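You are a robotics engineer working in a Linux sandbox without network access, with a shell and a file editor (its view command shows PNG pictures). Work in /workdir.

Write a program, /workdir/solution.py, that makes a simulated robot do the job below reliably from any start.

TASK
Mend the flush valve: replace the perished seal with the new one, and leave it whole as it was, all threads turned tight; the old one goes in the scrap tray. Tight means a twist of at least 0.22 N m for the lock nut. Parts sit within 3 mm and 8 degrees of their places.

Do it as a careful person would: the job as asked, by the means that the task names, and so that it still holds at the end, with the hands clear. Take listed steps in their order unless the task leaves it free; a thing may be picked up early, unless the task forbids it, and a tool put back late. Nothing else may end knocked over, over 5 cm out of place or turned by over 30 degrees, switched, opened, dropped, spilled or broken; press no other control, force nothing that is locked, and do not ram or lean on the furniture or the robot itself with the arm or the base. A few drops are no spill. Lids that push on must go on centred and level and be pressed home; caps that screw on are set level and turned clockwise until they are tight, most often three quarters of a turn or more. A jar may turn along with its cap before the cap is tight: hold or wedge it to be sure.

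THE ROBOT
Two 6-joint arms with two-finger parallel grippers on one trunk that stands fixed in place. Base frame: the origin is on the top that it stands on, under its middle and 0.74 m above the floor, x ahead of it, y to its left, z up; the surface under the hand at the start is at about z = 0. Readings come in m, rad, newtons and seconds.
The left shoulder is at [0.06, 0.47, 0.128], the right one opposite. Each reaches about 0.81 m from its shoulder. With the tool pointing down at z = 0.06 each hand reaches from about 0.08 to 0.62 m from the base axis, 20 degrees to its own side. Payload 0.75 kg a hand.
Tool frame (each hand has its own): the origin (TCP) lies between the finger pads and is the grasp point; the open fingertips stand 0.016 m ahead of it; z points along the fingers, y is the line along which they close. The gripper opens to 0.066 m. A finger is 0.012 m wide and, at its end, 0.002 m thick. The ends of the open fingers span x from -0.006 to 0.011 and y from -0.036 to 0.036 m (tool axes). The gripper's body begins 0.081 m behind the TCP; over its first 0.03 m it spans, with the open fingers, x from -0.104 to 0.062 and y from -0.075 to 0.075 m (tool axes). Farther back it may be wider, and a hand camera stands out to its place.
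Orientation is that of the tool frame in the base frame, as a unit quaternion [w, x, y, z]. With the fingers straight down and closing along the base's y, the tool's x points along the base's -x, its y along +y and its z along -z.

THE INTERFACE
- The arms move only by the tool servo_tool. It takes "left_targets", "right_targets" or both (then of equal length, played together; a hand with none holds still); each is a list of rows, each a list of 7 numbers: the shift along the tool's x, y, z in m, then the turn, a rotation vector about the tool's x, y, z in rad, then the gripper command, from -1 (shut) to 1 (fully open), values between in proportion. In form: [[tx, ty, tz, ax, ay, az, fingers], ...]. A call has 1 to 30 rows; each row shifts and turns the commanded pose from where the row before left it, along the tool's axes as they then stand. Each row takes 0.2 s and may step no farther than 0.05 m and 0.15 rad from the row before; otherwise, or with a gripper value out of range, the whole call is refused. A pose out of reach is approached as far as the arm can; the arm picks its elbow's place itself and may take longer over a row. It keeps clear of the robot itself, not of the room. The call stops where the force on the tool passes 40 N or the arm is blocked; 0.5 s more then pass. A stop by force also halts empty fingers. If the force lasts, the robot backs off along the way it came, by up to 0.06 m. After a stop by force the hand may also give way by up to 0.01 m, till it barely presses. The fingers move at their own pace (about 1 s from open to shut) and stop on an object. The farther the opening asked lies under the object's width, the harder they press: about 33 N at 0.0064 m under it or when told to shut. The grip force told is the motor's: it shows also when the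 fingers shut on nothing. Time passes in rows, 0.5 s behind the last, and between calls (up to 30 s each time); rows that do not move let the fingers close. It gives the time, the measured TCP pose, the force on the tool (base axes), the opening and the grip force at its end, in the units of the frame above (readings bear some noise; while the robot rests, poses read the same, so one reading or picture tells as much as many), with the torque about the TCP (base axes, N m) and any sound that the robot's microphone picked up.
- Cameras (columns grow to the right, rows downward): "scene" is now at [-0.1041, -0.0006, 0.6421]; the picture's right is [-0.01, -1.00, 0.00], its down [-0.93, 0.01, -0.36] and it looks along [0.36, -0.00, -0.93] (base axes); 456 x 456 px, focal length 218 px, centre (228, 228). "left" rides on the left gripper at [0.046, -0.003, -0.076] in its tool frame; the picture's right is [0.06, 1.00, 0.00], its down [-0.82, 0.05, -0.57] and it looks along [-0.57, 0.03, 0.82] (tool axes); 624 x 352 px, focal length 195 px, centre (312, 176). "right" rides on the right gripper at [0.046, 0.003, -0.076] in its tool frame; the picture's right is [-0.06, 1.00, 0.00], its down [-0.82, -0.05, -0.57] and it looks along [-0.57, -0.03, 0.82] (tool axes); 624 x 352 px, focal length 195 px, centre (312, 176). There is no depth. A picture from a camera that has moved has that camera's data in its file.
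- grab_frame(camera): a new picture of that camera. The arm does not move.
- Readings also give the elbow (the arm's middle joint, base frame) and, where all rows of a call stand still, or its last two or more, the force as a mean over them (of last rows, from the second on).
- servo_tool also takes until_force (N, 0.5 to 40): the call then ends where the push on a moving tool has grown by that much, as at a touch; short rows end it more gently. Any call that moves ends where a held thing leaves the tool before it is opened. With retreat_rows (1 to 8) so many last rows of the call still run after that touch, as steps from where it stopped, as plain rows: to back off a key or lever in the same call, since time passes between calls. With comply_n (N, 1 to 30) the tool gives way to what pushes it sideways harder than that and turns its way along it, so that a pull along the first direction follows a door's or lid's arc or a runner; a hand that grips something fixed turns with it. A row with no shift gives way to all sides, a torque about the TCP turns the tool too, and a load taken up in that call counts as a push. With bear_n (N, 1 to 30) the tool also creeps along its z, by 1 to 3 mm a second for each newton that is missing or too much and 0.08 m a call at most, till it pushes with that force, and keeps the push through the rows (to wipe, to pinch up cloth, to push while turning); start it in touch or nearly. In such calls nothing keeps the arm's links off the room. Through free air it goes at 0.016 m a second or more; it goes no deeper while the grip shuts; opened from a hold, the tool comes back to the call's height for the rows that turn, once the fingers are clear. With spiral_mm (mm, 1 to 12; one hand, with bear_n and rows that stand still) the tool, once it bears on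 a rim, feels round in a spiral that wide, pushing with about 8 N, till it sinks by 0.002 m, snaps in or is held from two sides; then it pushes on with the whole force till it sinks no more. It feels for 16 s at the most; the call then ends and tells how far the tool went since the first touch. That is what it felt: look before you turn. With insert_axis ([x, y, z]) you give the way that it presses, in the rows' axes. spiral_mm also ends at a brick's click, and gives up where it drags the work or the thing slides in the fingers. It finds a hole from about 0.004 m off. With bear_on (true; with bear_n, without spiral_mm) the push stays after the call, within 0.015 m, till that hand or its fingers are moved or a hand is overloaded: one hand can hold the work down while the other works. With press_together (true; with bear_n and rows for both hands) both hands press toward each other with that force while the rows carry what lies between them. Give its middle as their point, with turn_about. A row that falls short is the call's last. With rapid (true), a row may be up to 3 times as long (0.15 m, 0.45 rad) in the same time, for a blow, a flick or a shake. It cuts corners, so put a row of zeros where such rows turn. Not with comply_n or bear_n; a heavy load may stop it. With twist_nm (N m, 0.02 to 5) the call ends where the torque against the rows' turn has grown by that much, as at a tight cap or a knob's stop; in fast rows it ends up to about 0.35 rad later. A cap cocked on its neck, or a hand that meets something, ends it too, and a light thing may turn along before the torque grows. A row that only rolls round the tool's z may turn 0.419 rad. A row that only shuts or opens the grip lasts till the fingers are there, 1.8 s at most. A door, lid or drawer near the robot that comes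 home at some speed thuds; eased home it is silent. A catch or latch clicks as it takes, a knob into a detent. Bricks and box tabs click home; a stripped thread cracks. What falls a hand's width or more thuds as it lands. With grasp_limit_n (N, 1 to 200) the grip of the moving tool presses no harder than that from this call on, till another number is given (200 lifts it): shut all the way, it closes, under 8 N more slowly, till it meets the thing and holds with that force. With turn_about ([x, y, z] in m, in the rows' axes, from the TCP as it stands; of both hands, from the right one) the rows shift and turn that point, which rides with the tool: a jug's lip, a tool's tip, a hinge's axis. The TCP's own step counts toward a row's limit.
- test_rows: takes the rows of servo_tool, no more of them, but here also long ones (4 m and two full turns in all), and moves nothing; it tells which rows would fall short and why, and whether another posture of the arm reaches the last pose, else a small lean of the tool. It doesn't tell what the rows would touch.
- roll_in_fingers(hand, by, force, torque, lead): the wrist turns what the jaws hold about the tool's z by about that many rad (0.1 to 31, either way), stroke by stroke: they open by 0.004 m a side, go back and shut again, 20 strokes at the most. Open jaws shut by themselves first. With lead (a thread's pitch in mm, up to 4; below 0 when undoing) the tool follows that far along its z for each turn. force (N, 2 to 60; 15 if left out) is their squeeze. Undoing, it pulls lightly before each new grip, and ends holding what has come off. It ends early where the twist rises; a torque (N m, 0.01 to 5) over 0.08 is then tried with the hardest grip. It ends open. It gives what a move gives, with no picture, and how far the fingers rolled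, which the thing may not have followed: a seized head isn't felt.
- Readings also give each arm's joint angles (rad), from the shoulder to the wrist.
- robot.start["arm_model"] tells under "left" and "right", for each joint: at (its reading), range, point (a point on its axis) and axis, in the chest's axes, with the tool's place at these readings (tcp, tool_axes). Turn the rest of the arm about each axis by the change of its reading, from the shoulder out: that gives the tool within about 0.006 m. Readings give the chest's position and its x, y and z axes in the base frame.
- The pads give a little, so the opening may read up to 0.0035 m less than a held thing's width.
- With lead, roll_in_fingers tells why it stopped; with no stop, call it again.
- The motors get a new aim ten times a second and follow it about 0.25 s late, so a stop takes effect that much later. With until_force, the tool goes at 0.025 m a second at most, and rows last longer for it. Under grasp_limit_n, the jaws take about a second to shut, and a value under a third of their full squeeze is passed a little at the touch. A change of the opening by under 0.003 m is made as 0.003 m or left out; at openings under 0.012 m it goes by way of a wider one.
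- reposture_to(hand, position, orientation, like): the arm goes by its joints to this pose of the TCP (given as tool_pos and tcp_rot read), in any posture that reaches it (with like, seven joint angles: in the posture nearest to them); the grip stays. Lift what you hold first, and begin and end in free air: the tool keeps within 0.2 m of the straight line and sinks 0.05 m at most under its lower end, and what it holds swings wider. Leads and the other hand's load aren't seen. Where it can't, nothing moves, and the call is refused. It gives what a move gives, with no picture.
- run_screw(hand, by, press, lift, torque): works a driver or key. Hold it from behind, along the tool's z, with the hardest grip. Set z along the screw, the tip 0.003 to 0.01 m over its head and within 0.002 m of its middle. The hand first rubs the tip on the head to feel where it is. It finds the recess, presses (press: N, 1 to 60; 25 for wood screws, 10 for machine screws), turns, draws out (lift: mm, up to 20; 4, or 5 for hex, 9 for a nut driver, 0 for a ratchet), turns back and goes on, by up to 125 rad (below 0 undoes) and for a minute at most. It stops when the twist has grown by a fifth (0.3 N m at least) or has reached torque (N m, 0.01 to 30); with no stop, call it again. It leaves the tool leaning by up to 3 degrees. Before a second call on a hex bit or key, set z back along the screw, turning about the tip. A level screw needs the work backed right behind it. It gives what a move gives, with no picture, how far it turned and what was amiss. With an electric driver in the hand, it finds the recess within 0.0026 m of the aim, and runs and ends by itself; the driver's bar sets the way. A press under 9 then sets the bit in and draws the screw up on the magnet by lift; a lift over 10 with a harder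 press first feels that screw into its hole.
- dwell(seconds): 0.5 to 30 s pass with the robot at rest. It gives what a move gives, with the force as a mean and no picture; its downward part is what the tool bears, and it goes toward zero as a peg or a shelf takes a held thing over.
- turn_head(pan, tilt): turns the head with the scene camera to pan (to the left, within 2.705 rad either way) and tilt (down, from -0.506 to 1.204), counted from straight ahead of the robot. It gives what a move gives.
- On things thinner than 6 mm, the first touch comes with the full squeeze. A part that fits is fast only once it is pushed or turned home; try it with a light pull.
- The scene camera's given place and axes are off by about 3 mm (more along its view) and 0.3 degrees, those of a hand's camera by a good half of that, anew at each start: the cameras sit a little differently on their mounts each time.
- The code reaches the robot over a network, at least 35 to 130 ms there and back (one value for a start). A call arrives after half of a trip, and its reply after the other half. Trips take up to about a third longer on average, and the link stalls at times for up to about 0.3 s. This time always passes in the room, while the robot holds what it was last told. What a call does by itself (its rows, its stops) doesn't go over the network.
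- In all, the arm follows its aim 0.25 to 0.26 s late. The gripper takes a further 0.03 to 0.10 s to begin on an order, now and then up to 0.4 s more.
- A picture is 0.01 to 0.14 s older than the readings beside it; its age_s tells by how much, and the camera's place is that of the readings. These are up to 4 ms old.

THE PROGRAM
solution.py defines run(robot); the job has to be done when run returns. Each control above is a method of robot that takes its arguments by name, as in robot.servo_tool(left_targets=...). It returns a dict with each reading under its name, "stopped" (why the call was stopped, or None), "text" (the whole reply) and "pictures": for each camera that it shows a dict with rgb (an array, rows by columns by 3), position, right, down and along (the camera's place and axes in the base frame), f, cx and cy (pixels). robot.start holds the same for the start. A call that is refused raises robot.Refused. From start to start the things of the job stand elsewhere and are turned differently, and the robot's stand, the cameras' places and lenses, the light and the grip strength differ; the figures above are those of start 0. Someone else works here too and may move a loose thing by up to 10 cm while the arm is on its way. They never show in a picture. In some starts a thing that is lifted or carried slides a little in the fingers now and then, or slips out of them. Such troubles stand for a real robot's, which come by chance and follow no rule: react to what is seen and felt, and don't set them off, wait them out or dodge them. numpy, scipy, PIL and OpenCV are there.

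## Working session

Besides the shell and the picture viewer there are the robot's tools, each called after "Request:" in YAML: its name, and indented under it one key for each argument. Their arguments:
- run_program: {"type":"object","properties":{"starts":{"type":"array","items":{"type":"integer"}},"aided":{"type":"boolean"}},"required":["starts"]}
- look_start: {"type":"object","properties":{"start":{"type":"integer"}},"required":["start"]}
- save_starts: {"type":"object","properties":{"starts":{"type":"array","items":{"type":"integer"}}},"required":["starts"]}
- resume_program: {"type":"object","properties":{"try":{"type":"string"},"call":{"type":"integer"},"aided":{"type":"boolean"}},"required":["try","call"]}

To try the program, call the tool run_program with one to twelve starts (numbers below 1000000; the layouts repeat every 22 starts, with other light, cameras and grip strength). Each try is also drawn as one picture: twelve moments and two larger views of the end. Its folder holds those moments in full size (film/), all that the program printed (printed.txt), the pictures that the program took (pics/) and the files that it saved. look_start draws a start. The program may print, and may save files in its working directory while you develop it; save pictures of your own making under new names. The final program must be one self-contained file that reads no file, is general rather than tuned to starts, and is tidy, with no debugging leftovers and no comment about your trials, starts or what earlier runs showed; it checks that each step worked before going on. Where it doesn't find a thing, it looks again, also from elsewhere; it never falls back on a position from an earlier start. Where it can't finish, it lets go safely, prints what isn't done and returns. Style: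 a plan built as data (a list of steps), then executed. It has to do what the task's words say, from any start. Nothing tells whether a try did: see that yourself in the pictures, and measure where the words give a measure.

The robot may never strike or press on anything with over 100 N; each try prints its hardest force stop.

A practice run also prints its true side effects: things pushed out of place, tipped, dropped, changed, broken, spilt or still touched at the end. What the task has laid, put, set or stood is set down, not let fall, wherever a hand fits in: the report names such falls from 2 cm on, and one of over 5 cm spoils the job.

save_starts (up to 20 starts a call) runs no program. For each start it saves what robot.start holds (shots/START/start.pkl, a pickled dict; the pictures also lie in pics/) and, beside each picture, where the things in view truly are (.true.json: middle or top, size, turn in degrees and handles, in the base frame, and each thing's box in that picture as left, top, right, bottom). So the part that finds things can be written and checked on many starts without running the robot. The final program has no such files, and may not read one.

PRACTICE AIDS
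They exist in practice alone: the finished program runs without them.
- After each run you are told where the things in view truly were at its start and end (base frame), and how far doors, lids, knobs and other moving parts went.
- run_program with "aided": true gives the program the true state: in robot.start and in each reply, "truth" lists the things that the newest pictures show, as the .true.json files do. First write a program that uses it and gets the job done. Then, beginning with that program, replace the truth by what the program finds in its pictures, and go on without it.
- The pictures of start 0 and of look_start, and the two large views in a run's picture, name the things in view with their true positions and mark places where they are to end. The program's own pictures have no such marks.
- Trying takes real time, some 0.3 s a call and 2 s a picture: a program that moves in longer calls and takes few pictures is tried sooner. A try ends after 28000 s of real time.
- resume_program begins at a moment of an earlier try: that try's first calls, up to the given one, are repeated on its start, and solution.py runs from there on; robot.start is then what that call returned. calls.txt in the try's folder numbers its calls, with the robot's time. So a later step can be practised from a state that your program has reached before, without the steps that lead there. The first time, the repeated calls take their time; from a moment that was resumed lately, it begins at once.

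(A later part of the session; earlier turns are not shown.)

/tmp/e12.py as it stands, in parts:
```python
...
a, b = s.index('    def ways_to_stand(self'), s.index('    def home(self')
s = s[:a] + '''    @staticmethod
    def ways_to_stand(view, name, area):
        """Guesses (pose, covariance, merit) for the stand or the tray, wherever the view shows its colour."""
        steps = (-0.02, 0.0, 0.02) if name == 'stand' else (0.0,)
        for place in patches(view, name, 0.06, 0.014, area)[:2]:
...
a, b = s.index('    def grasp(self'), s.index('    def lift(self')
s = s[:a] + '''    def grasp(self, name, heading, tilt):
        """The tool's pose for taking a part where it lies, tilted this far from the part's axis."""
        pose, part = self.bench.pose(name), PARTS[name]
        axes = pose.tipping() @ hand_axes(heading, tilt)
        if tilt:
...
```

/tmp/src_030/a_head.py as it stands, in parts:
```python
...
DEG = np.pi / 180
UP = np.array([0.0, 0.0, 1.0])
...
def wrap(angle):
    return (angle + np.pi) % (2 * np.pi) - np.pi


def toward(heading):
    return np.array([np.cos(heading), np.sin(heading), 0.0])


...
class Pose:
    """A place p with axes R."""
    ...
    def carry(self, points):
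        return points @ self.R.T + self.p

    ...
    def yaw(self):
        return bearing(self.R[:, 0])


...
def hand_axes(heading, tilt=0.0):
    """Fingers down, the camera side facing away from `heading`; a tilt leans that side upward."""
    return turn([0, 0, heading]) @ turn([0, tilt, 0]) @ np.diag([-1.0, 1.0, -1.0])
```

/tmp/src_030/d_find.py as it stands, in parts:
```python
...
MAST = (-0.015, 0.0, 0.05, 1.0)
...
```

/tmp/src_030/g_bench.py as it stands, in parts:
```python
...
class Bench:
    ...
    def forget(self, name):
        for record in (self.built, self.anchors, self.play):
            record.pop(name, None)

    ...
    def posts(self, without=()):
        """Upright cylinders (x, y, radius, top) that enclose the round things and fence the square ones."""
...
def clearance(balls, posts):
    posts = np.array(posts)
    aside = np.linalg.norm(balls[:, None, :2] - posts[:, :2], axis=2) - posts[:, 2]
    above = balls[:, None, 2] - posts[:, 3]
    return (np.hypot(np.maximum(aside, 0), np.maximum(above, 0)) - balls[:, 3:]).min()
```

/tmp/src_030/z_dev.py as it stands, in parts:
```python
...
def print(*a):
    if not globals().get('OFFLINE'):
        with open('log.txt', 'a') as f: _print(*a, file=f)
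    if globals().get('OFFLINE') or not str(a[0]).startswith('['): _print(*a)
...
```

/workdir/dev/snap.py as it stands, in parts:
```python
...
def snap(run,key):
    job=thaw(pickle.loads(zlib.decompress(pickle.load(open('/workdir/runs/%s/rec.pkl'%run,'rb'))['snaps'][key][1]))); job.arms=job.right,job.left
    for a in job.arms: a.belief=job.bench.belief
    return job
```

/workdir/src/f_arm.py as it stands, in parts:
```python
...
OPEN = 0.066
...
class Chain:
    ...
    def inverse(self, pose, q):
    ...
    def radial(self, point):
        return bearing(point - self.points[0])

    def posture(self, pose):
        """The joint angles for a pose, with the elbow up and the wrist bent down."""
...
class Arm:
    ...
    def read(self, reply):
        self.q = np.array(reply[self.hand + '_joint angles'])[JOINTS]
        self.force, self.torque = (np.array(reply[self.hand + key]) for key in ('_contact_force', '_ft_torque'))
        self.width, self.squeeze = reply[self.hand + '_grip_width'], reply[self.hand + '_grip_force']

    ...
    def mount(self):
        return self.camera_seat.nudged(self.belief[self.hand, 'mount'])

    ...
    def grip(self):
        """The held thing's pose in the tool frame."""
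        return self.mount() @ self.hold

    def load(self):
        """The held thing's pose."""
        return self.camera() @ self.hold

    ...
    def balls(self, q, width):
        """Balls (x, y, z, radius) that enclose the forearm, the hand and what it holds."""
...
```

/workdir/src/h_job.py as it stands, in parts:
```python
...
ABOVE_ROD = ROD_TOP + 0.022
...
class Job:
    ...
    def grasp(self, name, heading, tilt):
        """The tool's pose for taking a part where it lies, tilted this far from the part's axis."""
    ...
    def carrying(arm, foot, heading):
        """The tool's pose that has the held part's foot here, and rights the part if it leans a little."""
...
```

View /tmp/show.png

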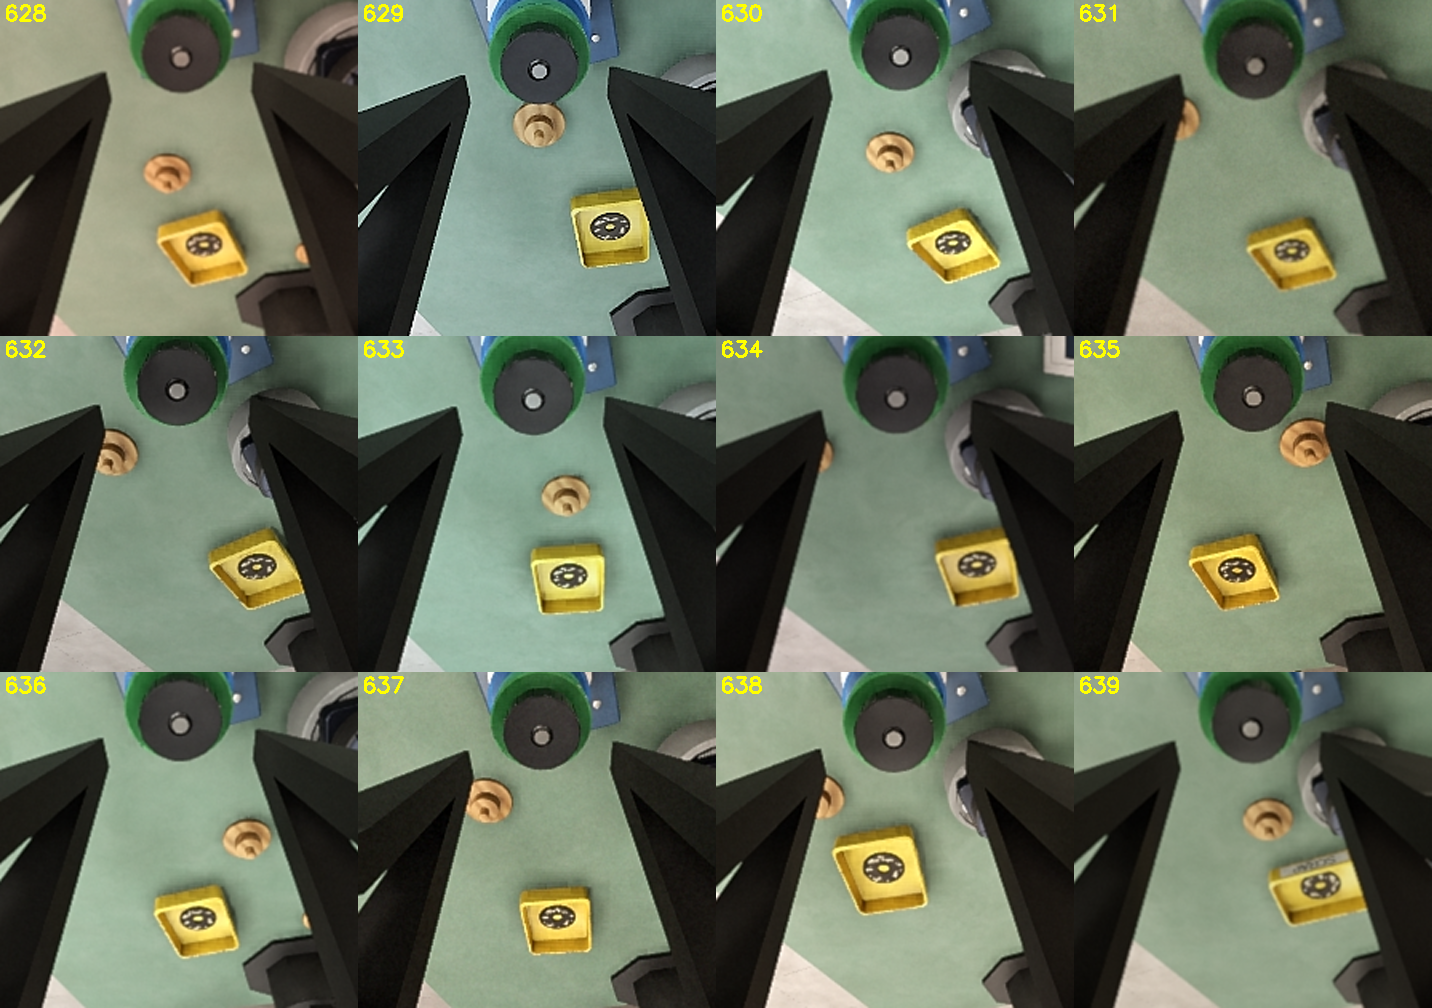

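View /tmp/show2.png

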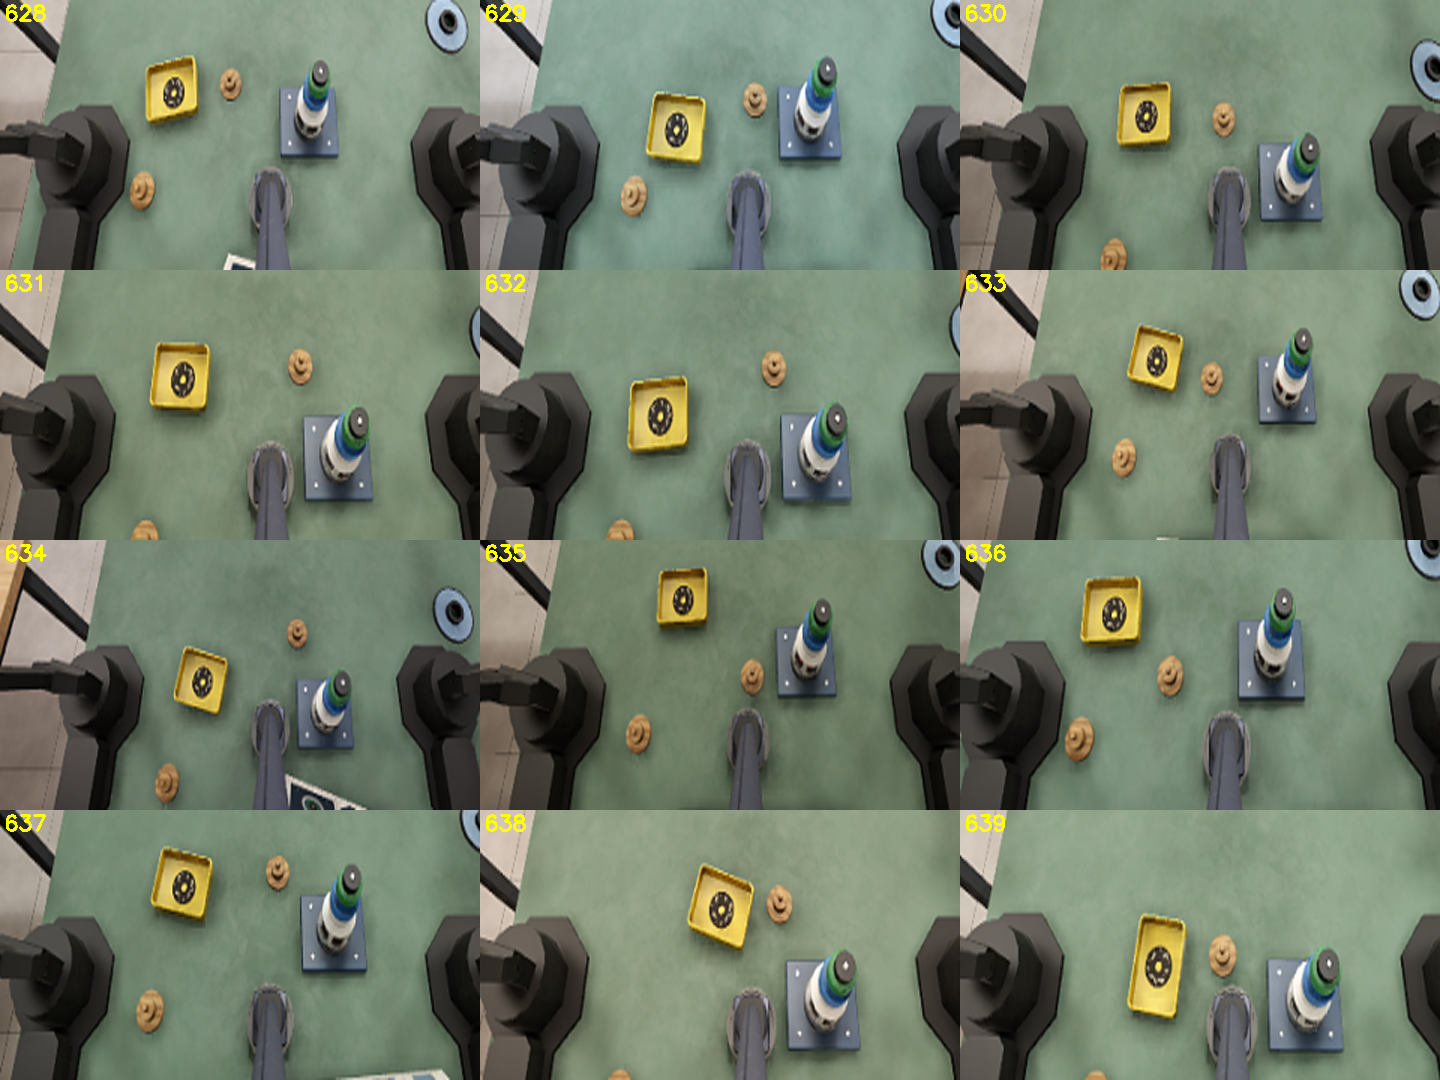

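```bash
cd /workdir && for r in 024_start452 024_start460; do sed -n '/STEP 6 /,/STEP 7 /p;/STEP 11 /,/STEP 12 /p' runs/$r/log.txt | grep "load\|sight cage\|STEP" | cut -c1-170; done; python3 - <<'E'
import glob, cv2, numpy as np, json
def red(im):
    h=cv2.cvtColor(im,cv2.COLOR_BGR2HSV); return ((h[...,0]<9)|(h[...,0]>172))&(h[...,1]>110)&(h[...,2]>90)
tiles=[]
for s in range(628,640):
    d='runs/032_start%d'%s
    fs=sorted(glob.glob(d+'/pics/*_right.png'),key=lambda p:int(p.split('/')[-1].split('_')[0]))
    best=None
    for f in fs:
        j=json.load(open(f[:-4]+'.json')); im=cv2.imread(f)
        if red(im).sum()>1500: best=f
    im=cv2.imread(best)[20:300,162:462]
    im=cv2.resize(im,None,fx=1.2,fy=1.2,interpolation=cv2.INTER_CUBIC)
    cv2.putText(im,'%d %s'%(s,best.split('/')[-1][:3]),(4,20),0,.7,(0,255,255),2); tiles.append(im)
cv2.imwrite('/tmp/show.png',np.vstack([np.hstack(tiles[i:i+4]) for i in (0,4,8)]))
E
```

```text
[140 -1s] STEP 6 take off the cage real 820 offsets [-1.8 -1.1 16.1  1.9 14.4  3.8]
[151 -1s]   load cage ov0.93 sh0.62 su0 n107 grip [ 0.  -0.1 82.4] [0.2 0. ] [132.1 -99.   53.2] y1 t0.4 
[153 -1s]   load cage ov0.97 sh0.70 su0 n146 grip [ 0.2 -0.2 82.8] [0.  0.1] [131.6 -99.4 209.8] y1 t0.1 
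[155 -1s]   load cage ov0.97 sh0.72 su1 n146 grip [-0.1 -0.3 82.8] [0.3 0.2] [ 269.  -341.    21.7] y-48 t1.1 
[160 -1s]   sight cage True ov0.87 sh0.75 su0 n187 moved [-0.3 -0.1 -0. ] [ 270.6 -344.2   -0. ] y-47 t0.0 
[160 -1s] STEP 7 take off the tube real 904 offsets [-1.7 -0.3 17.   1.8 14.7  0.1]
[296 -1s] STEP 11 put on the cage real 1401 offsets [ 1.3 -1.  11.5  3.4 15.9 21.8]
[298 -1s]   sight cage True ov0.88 sh0.76 su1 n186 moved [0.5 0.6 0.1] [ 271.1 -342.5    0.1] y-47 t0.1 
[300 -1s]   sight cage True ov0.96 sh0.79 su3 n182 moved [-0.4 -0.3 -0. ] [ 270.9 -342.6    0.1] y-47 t0.1 
[302 -1s]   sight cage True ov0.96 sh0.76 su2 n179 moved [-0.1  0.4  0. ] [ 270.9 -342.5    0.1] y-47 t0.1 
[307 -1s]   load cage ov0.93 sh0.70 su0 n149 grip [ 0.9 -0.4 83.8] [0.2 0.2] [ 271.1 -342.3   29.9] y-47 t0.1 
[309 -1s]   load cage ov0.95 sh0.62 su1 n150 grip [ 0.9 -0.2 84. ] [0.1 0.1] [ 176.1 -140.7  209.7] y-121 t0.7 
[312 -1s]   load cage ov0.94 sh0.72 su0 n150 grip [ 1.  -0.4 83.9] [0.1 0.2] [132.2 -97.9 121.3] y-120 t0.4 
[320 -1s] STEP 12 put on the float real 1501 offsets [ 1.  -0.6 11.   3.7 16.3 21.8]
[137 -1s] STEP 6 take off the cage real 836 offsets [  1.5   0.8   6.6  25.4 -32.9  38.4]
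[148 -1s]   load cage ov0.91 sh0.63 su0 n106 grip [-3.   0.5 82.2] [ 0.8 -0.4] [137.1 -98.8  53. ] y-0 t0.6 
[150 -1s]   load cage ov0.97 sh0.74 su0 n144 grip [-2.9  0.5 82.3] [ 0.7 -0.4] [ 138.1 -100.7  209.8] y-0 t0.6 
[152 -1s]   load cage ov0.94 sh0.69 su0 n144 grip [-3.   0.4 82.4] [ 0.7 -0.4] [ 271.7 -347.3   23.5] y-50 t1.3 
[157 -1s]   sight cage True ov0.87 sh0.75 su1 n183 moved [-0.1  0.2  0.8] [ 269.4 -351.4    0.1] y-49 t0.1 
[157 -1s] STEP 7 take off the tube real 917 offsets [  2.1   1.7   6.2  24.4 -32.   40.7]
[292 -1s] STEP 11 put on the cage real 1407 offsets [  5.4   1.4   3.6  23.  -30.6  49.4]
[294 -1s]   sight cage True ov0.87 sh0.77 su1 n186 moved [ 0.2 -0.2  0.6] [ 269.7 -350.8    0.2] y-49 t0.1 
[296 -1s]   sight cage True ov0.96 sh0.78 su1 n180 moved [-0.2 -0.1  0.3] [ 269.6 -350.9    0.3] y-49 t0.1 
[298 -1s]   sight cage True ov0.95 sh0.76 su2 n179 moved [0.2 0.2 0.4] [ 269.7 -350.8    0.3] y-49 t0.1 
[301 -1s]   load cage ov0.93 sh0.65 su0 n148 grip [-0.2 -0.3 82.2] [0.2 0.3] [ 267.8 -350.5   30.5] y-49 t0.2 
[303 -1s]   load cage ov0.97 sh0.67 su3 n146 grip [ 1.8  0.1 83.3] [-1.5  0. ] [ 181.8 -136.8  205.8] y-121 t1.1 
[306 -1s]   load cage ov0.96 sh0.77 su3 n147 grip [ 1.8  0.1 83.4] [-1.6  0. ] [138.2 -96.6 115.9] y-121 t0.3 
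[315 -1s] STEP 12 put on the float real 1503 offsets [  5.4   2.9   4.3  22.9 -30.2  48.9]
```

View /tmp/show.png

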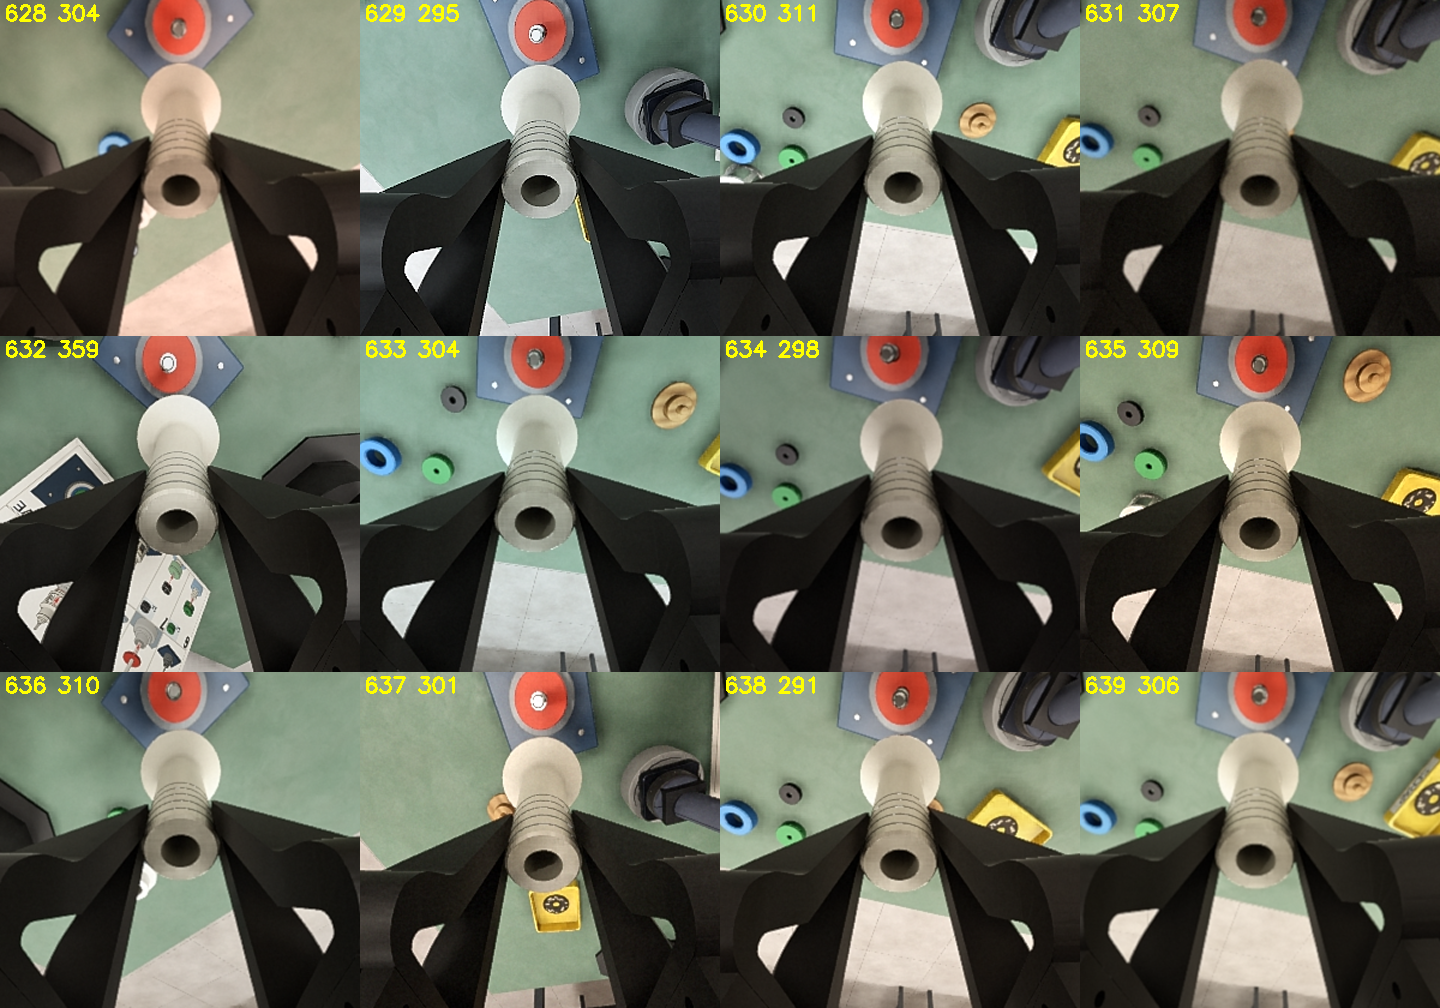

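```bash
cd /workdir && cat dev/snap.py | head -30; sed -n '/STEP 6 /,/STEP 7 /p;/STEP 11 /,/STEP 12 /p' runs/024_start452/log.txt | grep "move" | cut -c1-150; python3 - <<'E'
import glob, cv2, numpy as np, json
tiles=[]
for d in ('runs/032_start628','runs/032_start636'):
    fs=sorted(glob.glob(d+'/pics/*_right.png'),key=lambda p:int(p.split('/')[-1].split('_')[0]))
    n=[int(p.split('/')[-1].split('_')[0]) for p in fs]
    k=[i for i,x in enumerate(n) if x>(312 if '628' in d else 318)][:8]
    for i in k:
        im=cv2.imread(fs[i])[0:300,162:462]; im=cv2.resize(im,None,fx=1.2,fy=1.2,interpolation=cv2.INTER_CUBIC)
        cv2.putText(im,str(n[i]),(4,20),0,.7,(0,255,255),2); tiles.append(im)
cv2.imwrite('/tmp/show.png',np.vstack([np.hstack(tiles[i:i+4]) for i in (0,4,8)]))
E
```

```text
import pickle,glob,zlib,sys,traceback
for f in sorted(glob.glob('/workdir/src/[a-h]*.py')): exec(compile(open(f).read(),f,'exec'))
np.set_printoptions(precision=3,suppress=True,linewidth=200)
def thaw(o):
    if isinstance(o, tuple) and len(o) == 3 and isinstance(o[0], str) and o[0] == 'OBJ':
        x = object.__new__(globals()[o[1]]); x.__dict__.update({k: thaw(v) for k, v in o[2].items()}); return x
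    if isinstance(o, dict): return {k: thaw(v) for k, v in o.items()}
    if isinstance(o, np.ndarray) and o.dtype == np.float16: return o.astype(np.float32)
    return o
def snap(run,key):
    job=thaw(pickle.loads(zlib.decompress(pickle.load(open('/workdir/runs/%s/rec.pkl'%run,'rb'))['snaps'][key][1]))); job.arms=job.right,job.left
    for a in job.arms: a.belief=job.bench.belief
    return job
[141 205s]   move [131.8 -99.9 230. ] miss [-3.  -4.5 -6.1] F [-0.7 -7.1 -4.6] 
[142 -1s]   sight stand True ov0.93 sh0.55 su2 n592 moved [-0.3  0.1 -0.8] [131.3 -99.3  -0.1] y1 t0.2 
[143 207s]   move [ 131.9 -100.   141.9] miss [1.3 4.3 3.5] F [-0.2  0.8  2.8] 
[144 -1s]   sight stand True ov0.92 sh0.58 su6 n504 moved [0.1 0.3 1.2] [131.4 -98.8  -0. ] y1 t0.2 
[145 208s]   move [132.  -99.3 117. ] miss [ 1.7  0.8 -1. ] F [-1.4  1.   2.8] 
[146 -1s]   sight stand True ov0.92 sh0.56 su1 n406 moved [ 0.2 -0.2  0.1] [131.5 -98.9   0. ] y1 t0.2 
[148 210s]   move [132.1 -99.4 117. ] miss [ 0.5  0.1 -1.1] F [ 1.3  6.9 -0.4] 
[150 213s]   move [131.9 -99.  136.9] miss [ 0.2 -0.2 -1.3] F [ 0.6 -0.4 -4.5] foot 52.7
[152 217s]   move [132.  -99.5 292.4] miss [-0.6  0.4  0.3] F [-2.  -8.3 -7.5] foot 210.3
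[154 223s]   move [ 270.2 -343.8  104.8] miss [-1.2  1.4 -0.4] F [0.4 0.1 2.4] foot 21.7
[156 224s]   move [ 270.2 -343.8   86.8] miss [1.4 2.2 0.8] F [ 1.3 -0.6  2.7] foot 4.8
[157 225s]   move* [ 270.2 -343.8   81.3] miss [1.1 0.2 0.7] F [0.9 0.1 4.8] foot -0.8
[159 228s]   move [ 271.3 -343.5  117. ] miss [ 0.4 -0.2  3.5] F [ 0.2 -1.  -4.2] 
[160 -1s]   sight cage True ov0.87 sh0.75 su0 n187 moved [-0.3 -0.1 -0. ] [ 270.6 -344.2   -0. ] y-47 t0.0 
[297 405s]   move [ 270.7 -342.9  128.1] miss [-1.3  2.1 -0.4] F [ 1.9  2.4 -0.2] 
[298 -1s]   sight cage True ov0.88 sh0.76 su1 n186 moved [0.5 0.6 0.1] [ 271.1 -342.5    0.1] y-47 t0.1 
[299 406s]   move [ 271.  -342.6  108.1] miss [ 0.2  0.  -1.4] F [ 1.2 -1.2  3.4] 
[300 -1s]   sight cage True ov0.96 sh0.79 su3 n182 moved [-0.4 -0.3 -0. ] [ 270.9 -342.6    0.1] y-47 t0.1 
[301 408s]   move [ 270.8 -342.7   83.1] miss [1.4 1.4 0.4] F [1.1 1.2 3.2] 
[302 -1s]   sight cage True ov0.96 sh0.76 su2 n179 moved [-0.1  0.4  0. ] [ 270.9 -342.5    0.1] y-47 t0.1 
[304 409s]   move [ 270.9 -342.6   83.1] miss [ 0.5 -0.1  0.4] F [ 3.6  2.1 -2.2] 
[306 412s]   move [ 271.2 -341.7  113.2] miss [0.7 0.1 0.5] F [ 0.6  0.4 -5.5] foot 30.6
[308 418s]   move [ 176.8 -139.3  293.9] miss [-0.8 -1.8 -0.3] F [-2.5 -6.5 -6.2] foot 209.8
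[309 -1s]   sight stand True ov0.91 sh0.56 su2 n448 moved [-0.3  0.3 -0.4] [130.2 -98.    0. ] y-0 t0.3 
[310 420s]   move [132. -99. 294.] miss [ 1.9 -0.4 -1.2] F [-1.  -9.  -6.9] foot 208.9
[311 422s]   move [131.4 -97.9 203. ] miss [ 1.2 -0.4  2.1] F [1.1 1.1 2. ] foot 121.2
[313 424s]   move [131.9 -98.1 201.9] miss [0.5 0.3 0.3] F [-0.5  2.5  2.3] foot 118.3
[315 426s]   move* [131.6 -98.1 190.4] miss [ 0.5  1.1 -0.4] F [0.1 0.6 2.3] foot 106.1
[316 428s]   move* [131.3 -98.4 155. ] miss [ 0.3  1.1 -2.5] F [0.9 1.6 1.9] foot 68.6
[317 430s]   move* [131.3 -98.4 117.5] miss [0.1 0.1 1. ] F [-0.9  0.5  6.6] foot 34.6
[319 433s]   move [130.7 -99.2 138.5] miss [-0.1 -0.3 -0.6] F [-0.1 -0.9 -5. ] 
[320 -1s]   sight stand True ov0.87 sh0.56 su4 n498 moved [0.1 0.1 1. ] [130.3 -97.8   0.2] y-0 t0.3 
```

View /tmp/show.png

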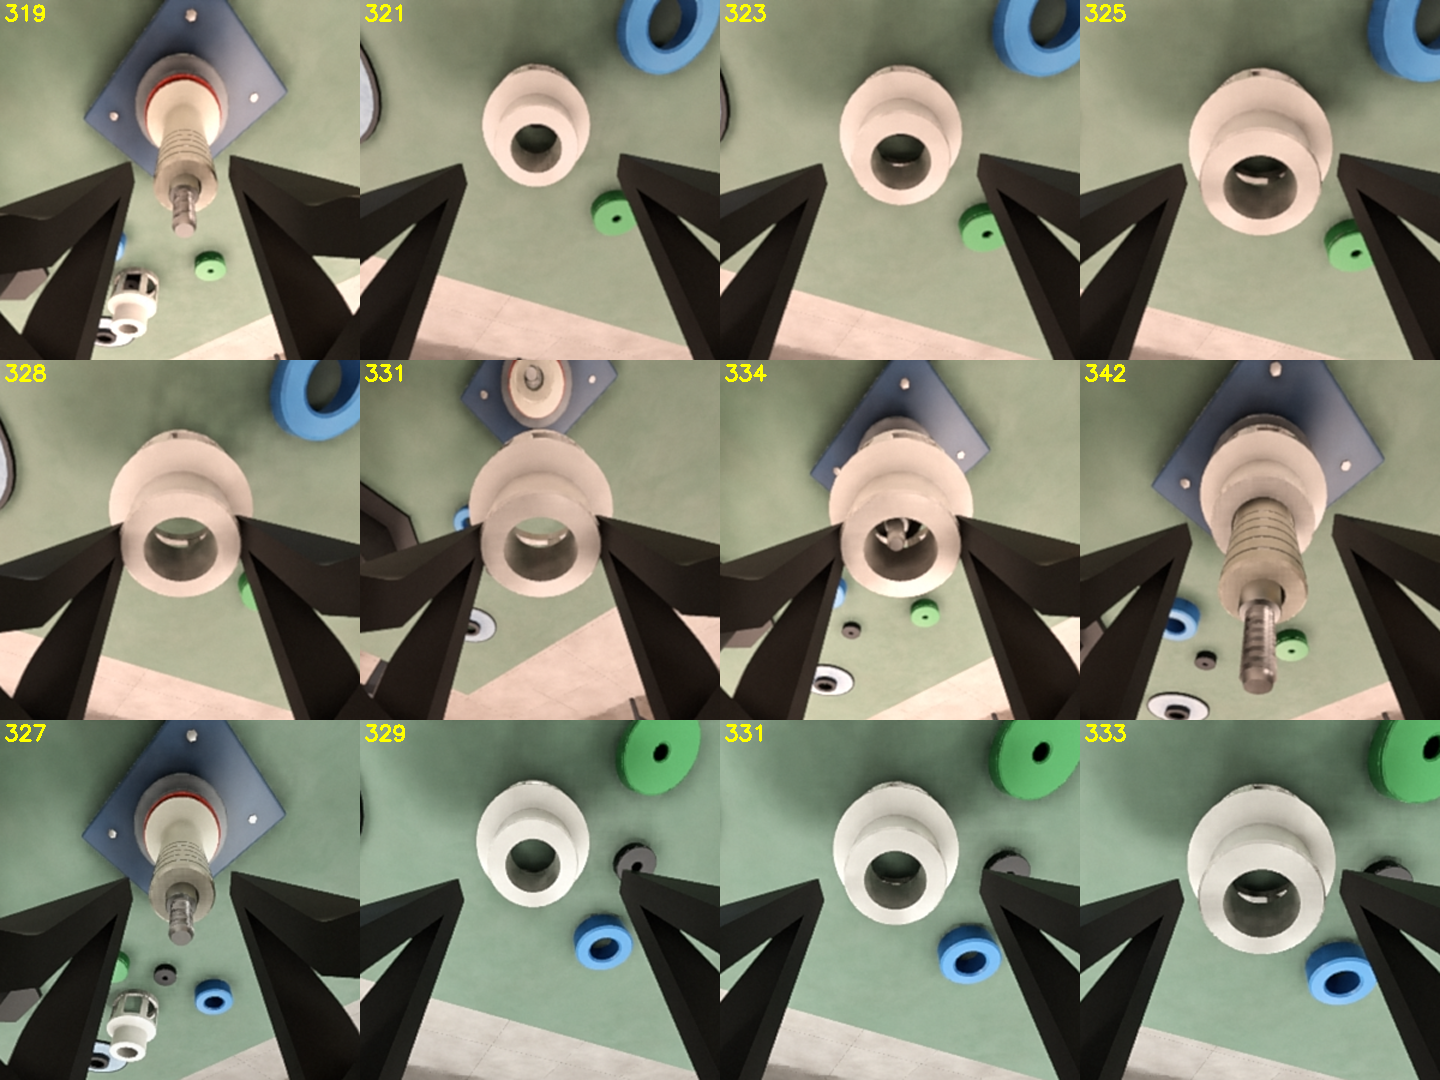

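```bash
cd /workdir && export OMP_NUM_THREADS=1 OPENBLAS_NUM_THREADS=1 && python3 - <<'E'
exec(open('dev/snap.py').read())
for run in ('024_start452','024_start460','024_start444'):
  for step,name in ((11,'cage'),(10,'tube')):
    job=snap(run,step); arm=job.right; b=job.bench
    pose=b.pose(name); h=arm.chain.radial(pose.p); g=job.grasp(name,h,0.0)
    arm.held=name; arm.tilt=0.0; arm.hold=arm.mount().inverse()@(g.inverse()@pose); b.forget(name)
    stand=b.pose('stand'); restoring = stand.yaw() - (Pose(R=hand_axes(0.0)) @ arm.grip()).yaw()
    print(run,name,'restoring',np.degrees(wrap(restoring)),'radial',np.degrees(arm.chain.radial(stand.p)))
    for extra in range(-180,180,60):
        hh=restoring+extra*DEG; foot=stand.carry(ABOVE_ROD*UP); p=job.carrying(arm,foot+0.06*toward(hh),hh); out=[]
        for dz in (0,.02,.04,.06):
            try: q=arm.chain.posture(p+dz*UP); out.append('q2 %.2f q4 %.2f'%(q[2],q[4]))
            except Trouble as t: out.append(str(t)[10:22])
        try: room=clearance(arm.balls(arm.chain.posture(p),OPEN),b.posts(['stand'])+[MAST])
        except Trouble: room=np.nan
        print('  ',extra,p.p,'room %.3f'%room,out)
E
python3 - <<'E'
import glob, cv2, numpy as np
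fs=sorted(glob.glob('/workdir/runs/029_start546/pics/*_right.png'),key=lambda p:int(p.split('/')[-1].split('_')[0]))
print(len(fs)); fs=fs[-24:][:12] if len(fs)>40 else fs[:12]
t=[]
for f in fs:
    im=cv2.resize(cv2.imread(f)[0:300,162:462],None,fx=1.2,fy=1.2,interpolation=cv2.INTER_CUBIC); cv2.putText(im,f.split('/')[-1][:3],(4,20),0,.7,(0,255,255),2); t.append(im)
cv2.imwrite('/tmp/show.png',np.vstack([np.hstack(t[i:i+4]) for i in (0,4,8)]))
E
```

```text
024_start452 cage restoring 77.8655111254664 radial 79.27241616801291
   -180 [ 0.119 -0.157  0.293] room nan ['awkward for ', 'awkward for ', 'awkward for ', 'awkward for ']
   -120 [ 0.176 -0.139  0.293] room 0.123 ['q2 1.36 q4 1.79', 'q2 1.27 q4 1.86', 'q2 1.17 q4 1.94', 'q2 1.05 q4 2.02']
   -60 [ 0.188 -0.08   0.293] room 0.113 ['q2 1.07 q4 1.86', 'q2 0.96 q4 1.94', 'q2 0.82 q4 2.03', 'awkward for ']
   0 [ 0.144 -0.04   0.293] room 0.033 ['q2 0.89 q4 1.92', 'q2 0.75 q4 2.01', 'awkward for ', 'out of reach']
   60 [ 0.087 -0.058  0.293] room -0.029 ['q2 1.06 q4 1.86', 'q2 0.94 q4 1.94', 'q2 0.81 q4 2.04', 'awkward for ']
   120 [ 0.074 -0.117  0.293] room 0.021 ['q2 1.35 q4 1.79', 'q2 1.26 q4 1.86', 'q2 1.16 q4 1.94', 'q2 1.04 q4 2.02']
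024_start452 tube restoring 78.76307102521126 radial 79.29603145894788
   -180 [ 0.12  -0.157  0.299] room nan ['awkward for ', 'awkward for ', 'awkward for ', 'awkward for ']
   -120 [ 0.176 -0.138  0.299] room 0.123 ['q2 1.33 q4 1.81', 'q2 1.24 q4 1.88', 'q2 1.13 q4 1.96', 'q2 1.01 q4 2.04']
   -60 [ 0.188 -0.079  0.299] room 0.111 ['q2 1.03 q4 1.88', 'q2 0.91 q4 1.97', 'q2 0.77 q4 2.07', 'awkward for ']
   0 [ 0.143 -0.039  0.299] room 0.032 ['q2 0.84 q4 1.95', 'q2 0.69 q4 2.05', 'awkward for ', 'out of reach']
   60 [ 0.086 -0.058  0.299] room -0.029 ['q2 1.03 q4 1.88', 'q2 0.91 q4 1.97', 'q2 0.76 q4 2.07', 'awkward for ']
   120 [ 0.074 -0.117  0.299] room 0.021 ['q2 1.33 q4 1.81', 'q2 1.23 q4 1.88', 'q2 1.13 q4 1.96', 'q2 1.01 q4 2.05']
024_start460 cage restoring 78.12388034120812 radial 78.07327377455101
   -180 [ 0.126 -0.156  0.292] room nan ['awkward for ', 'awkward for ', 'awkward for ', 'awkward for ']
   -120 [ 0.183 -0.138  0.292] room 0.128 ['q2 1.35 q4 1.79', 'q2 1.26 q4 1.86', 'q2 1.16 q4 1.94', 'q2 1.04 q4 2.02']
   -60 [ 0.195 -0.079  0.292] room 0.119 ['q2 1.05 q4 1.86', 'q2 0.94 q4 1.94', 'q2 0.80 q4 2.04', 'awkward for ']
   0 [ 0.15  -0.039  0.292] room 0.039 ['q2 0.87 q4 1.92', 'q2 0.73 q4 2.02', 'awkward for ', 'out of reach']
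   60 [ 0.093 -0.058  0.292] room -0.029 ['q2 1.05 q4 1.86', 'q2 0.94 q4 1.94', 'q2 0.80 q4 2.04', 'awkward for ']
   120 [ 0.081 -0.116  0.292] room 0.026 ['q2 1.35 q4 1.79', 'q2 1.26 q4 1.86', 'q2 1.16 q4 1.94', 'q2 1.04 q4 2.02']
024_start460 tube restoring 77.77298836213379 radial 78.08655262313181
   -180 [ 0.125 -0.156  0.298] room nan ['awkward for ', 'awkward for ', 'awkward for ', 'awkward for ']
   -120 [ 0.183 -0.138  0.298] room 0.128 ['q2 1.32 q4 1.81', 'q2 1.23 q4 1.88', 'q2 1.12 q4 1.96', 'q2 1.01 q4 2.04']
   -60 [ 0.195 -0.079  0.298] room 0.119 ['q2 1.02 q4 1.88', 'q2 0.90 q4 1.97', 'q2 0.75 q4 2.07', 'awkward for ']
   0 [ 0.151 -0.039  0.298] room 0.039 ['q2 0.83 q4 1.95', 'q2 0.68 q4 2.05', 'awkward for ', 'out of reach']
   60 [ 0.094 -0.057  0.298] room -0.029 ['q2 1.02 q4 1.89', 'q2 0.90 q4 1.97', 'q2 0.75 q4 2.07', 'awkward for ']
   120 [ 0.081 -0.116  0.298] room 0.026 ['q2 1.32 q4 1.81', 'q2 1.23 q4 1.88', 'q2 1.12 q4 1.96', 'q2 1.00 q4 2.04']
024_start444 cage restoring 19.812687789825393 radial 94.44031013108376
   -180 [-0.022 -0.169  0.292] room 0.044 ['q2 1.51 q4 1.77', 'q2 1.43 q4 1.84', 'q2 1.33 q4 1.91', 'q2 1.23 q4 1.98']
   -120 [ 0.024 -0.208  0.292] room 0.102 ['q2 1.66 q4 1.77', 'q2 1.58 q4 1.84', 'q2 1.49 q4 1.91', 'q2 1.40 q4 1.98']
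   -60 [ 0.08  -0.187  0.292] room 0.101 ['q2 1.61 q4 1.77', 'q2 1.52 q4 1.83', 'q2 1.43 q4 1.90', 'q2 1.34 q4 1.98']
   0 [ 0.091 -0.128  0.292] room 0.040 ['q2 1.39 q4 1.78', 'q2 1.31 q4 1.85', 'q2 1.21 q4 1.93', 'q2 1.10 q4 2.01']
   60 [ 0.045 -0.089  0.292] room -0.004 ['q2 1.23 q4 1.81', 'q2 1.13 q4 1.89', 'q2 1.02 q4 1.97', 'q2 0.89 q4 2.06']
   120 [-0.012 -0.11   0.292] room 0.002 ['q2 1.29 q4 1.80', 'q2 1.20 q4 1.87', 'q2 1.09 q4 1.95', 'q2 0.97 q4 2.04']
024_start444 tube restoring 21.165882103681664 radial 94.518748325551
   -180 [-0.022 -0.17   0.298] room 0.046 ['q2 1.49 q4 1.79', 'q2 1.40 q4 1.86', 'q2 1.31 q4 1.93', 'q2 1.20 q4 2.01']
   -120 [ 0.025 -0.208  0.298] room 0.102 ['q2 1.64 q4 1.79', 'q2 1.56 q4 1.86', 'q2 1.47 q4 1.93', 'q2 1.37 q4 2.00']
   -60 [ 0.08  -0.186  0.298] room 0.101 ['q2 1.58 q4 1.79', 'q2 1.49 q4 1.85', 'q2 1.40 q4 1.93', 'q2 1.30 q4 2.00']
   0 [ 0.09  -0.127  0.298] room 0.038 ['q2 1.36 q4 1.80', 'q2 1.27 q4 1.87', 'q2 1.17 q4 1.95', 'q2 1.06 q4 2.03']
   60 [ 0.043 -0.09   0.298] room -0.008 ['q2 1.20 q4 1.83', 'q2 1.10 q4 1.91', 'q2 0.98 q4 2.00', 'q2 0.84 q4 2.09']
   120 [-0.013 -0.111  0.298] room 0.001 ['q2 1.27 q4 1.82', 'q2 1.17 q4 1.89', 'q2 1.06 q4 1.98', 'q2 0.94 q4 2.06']
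26
```

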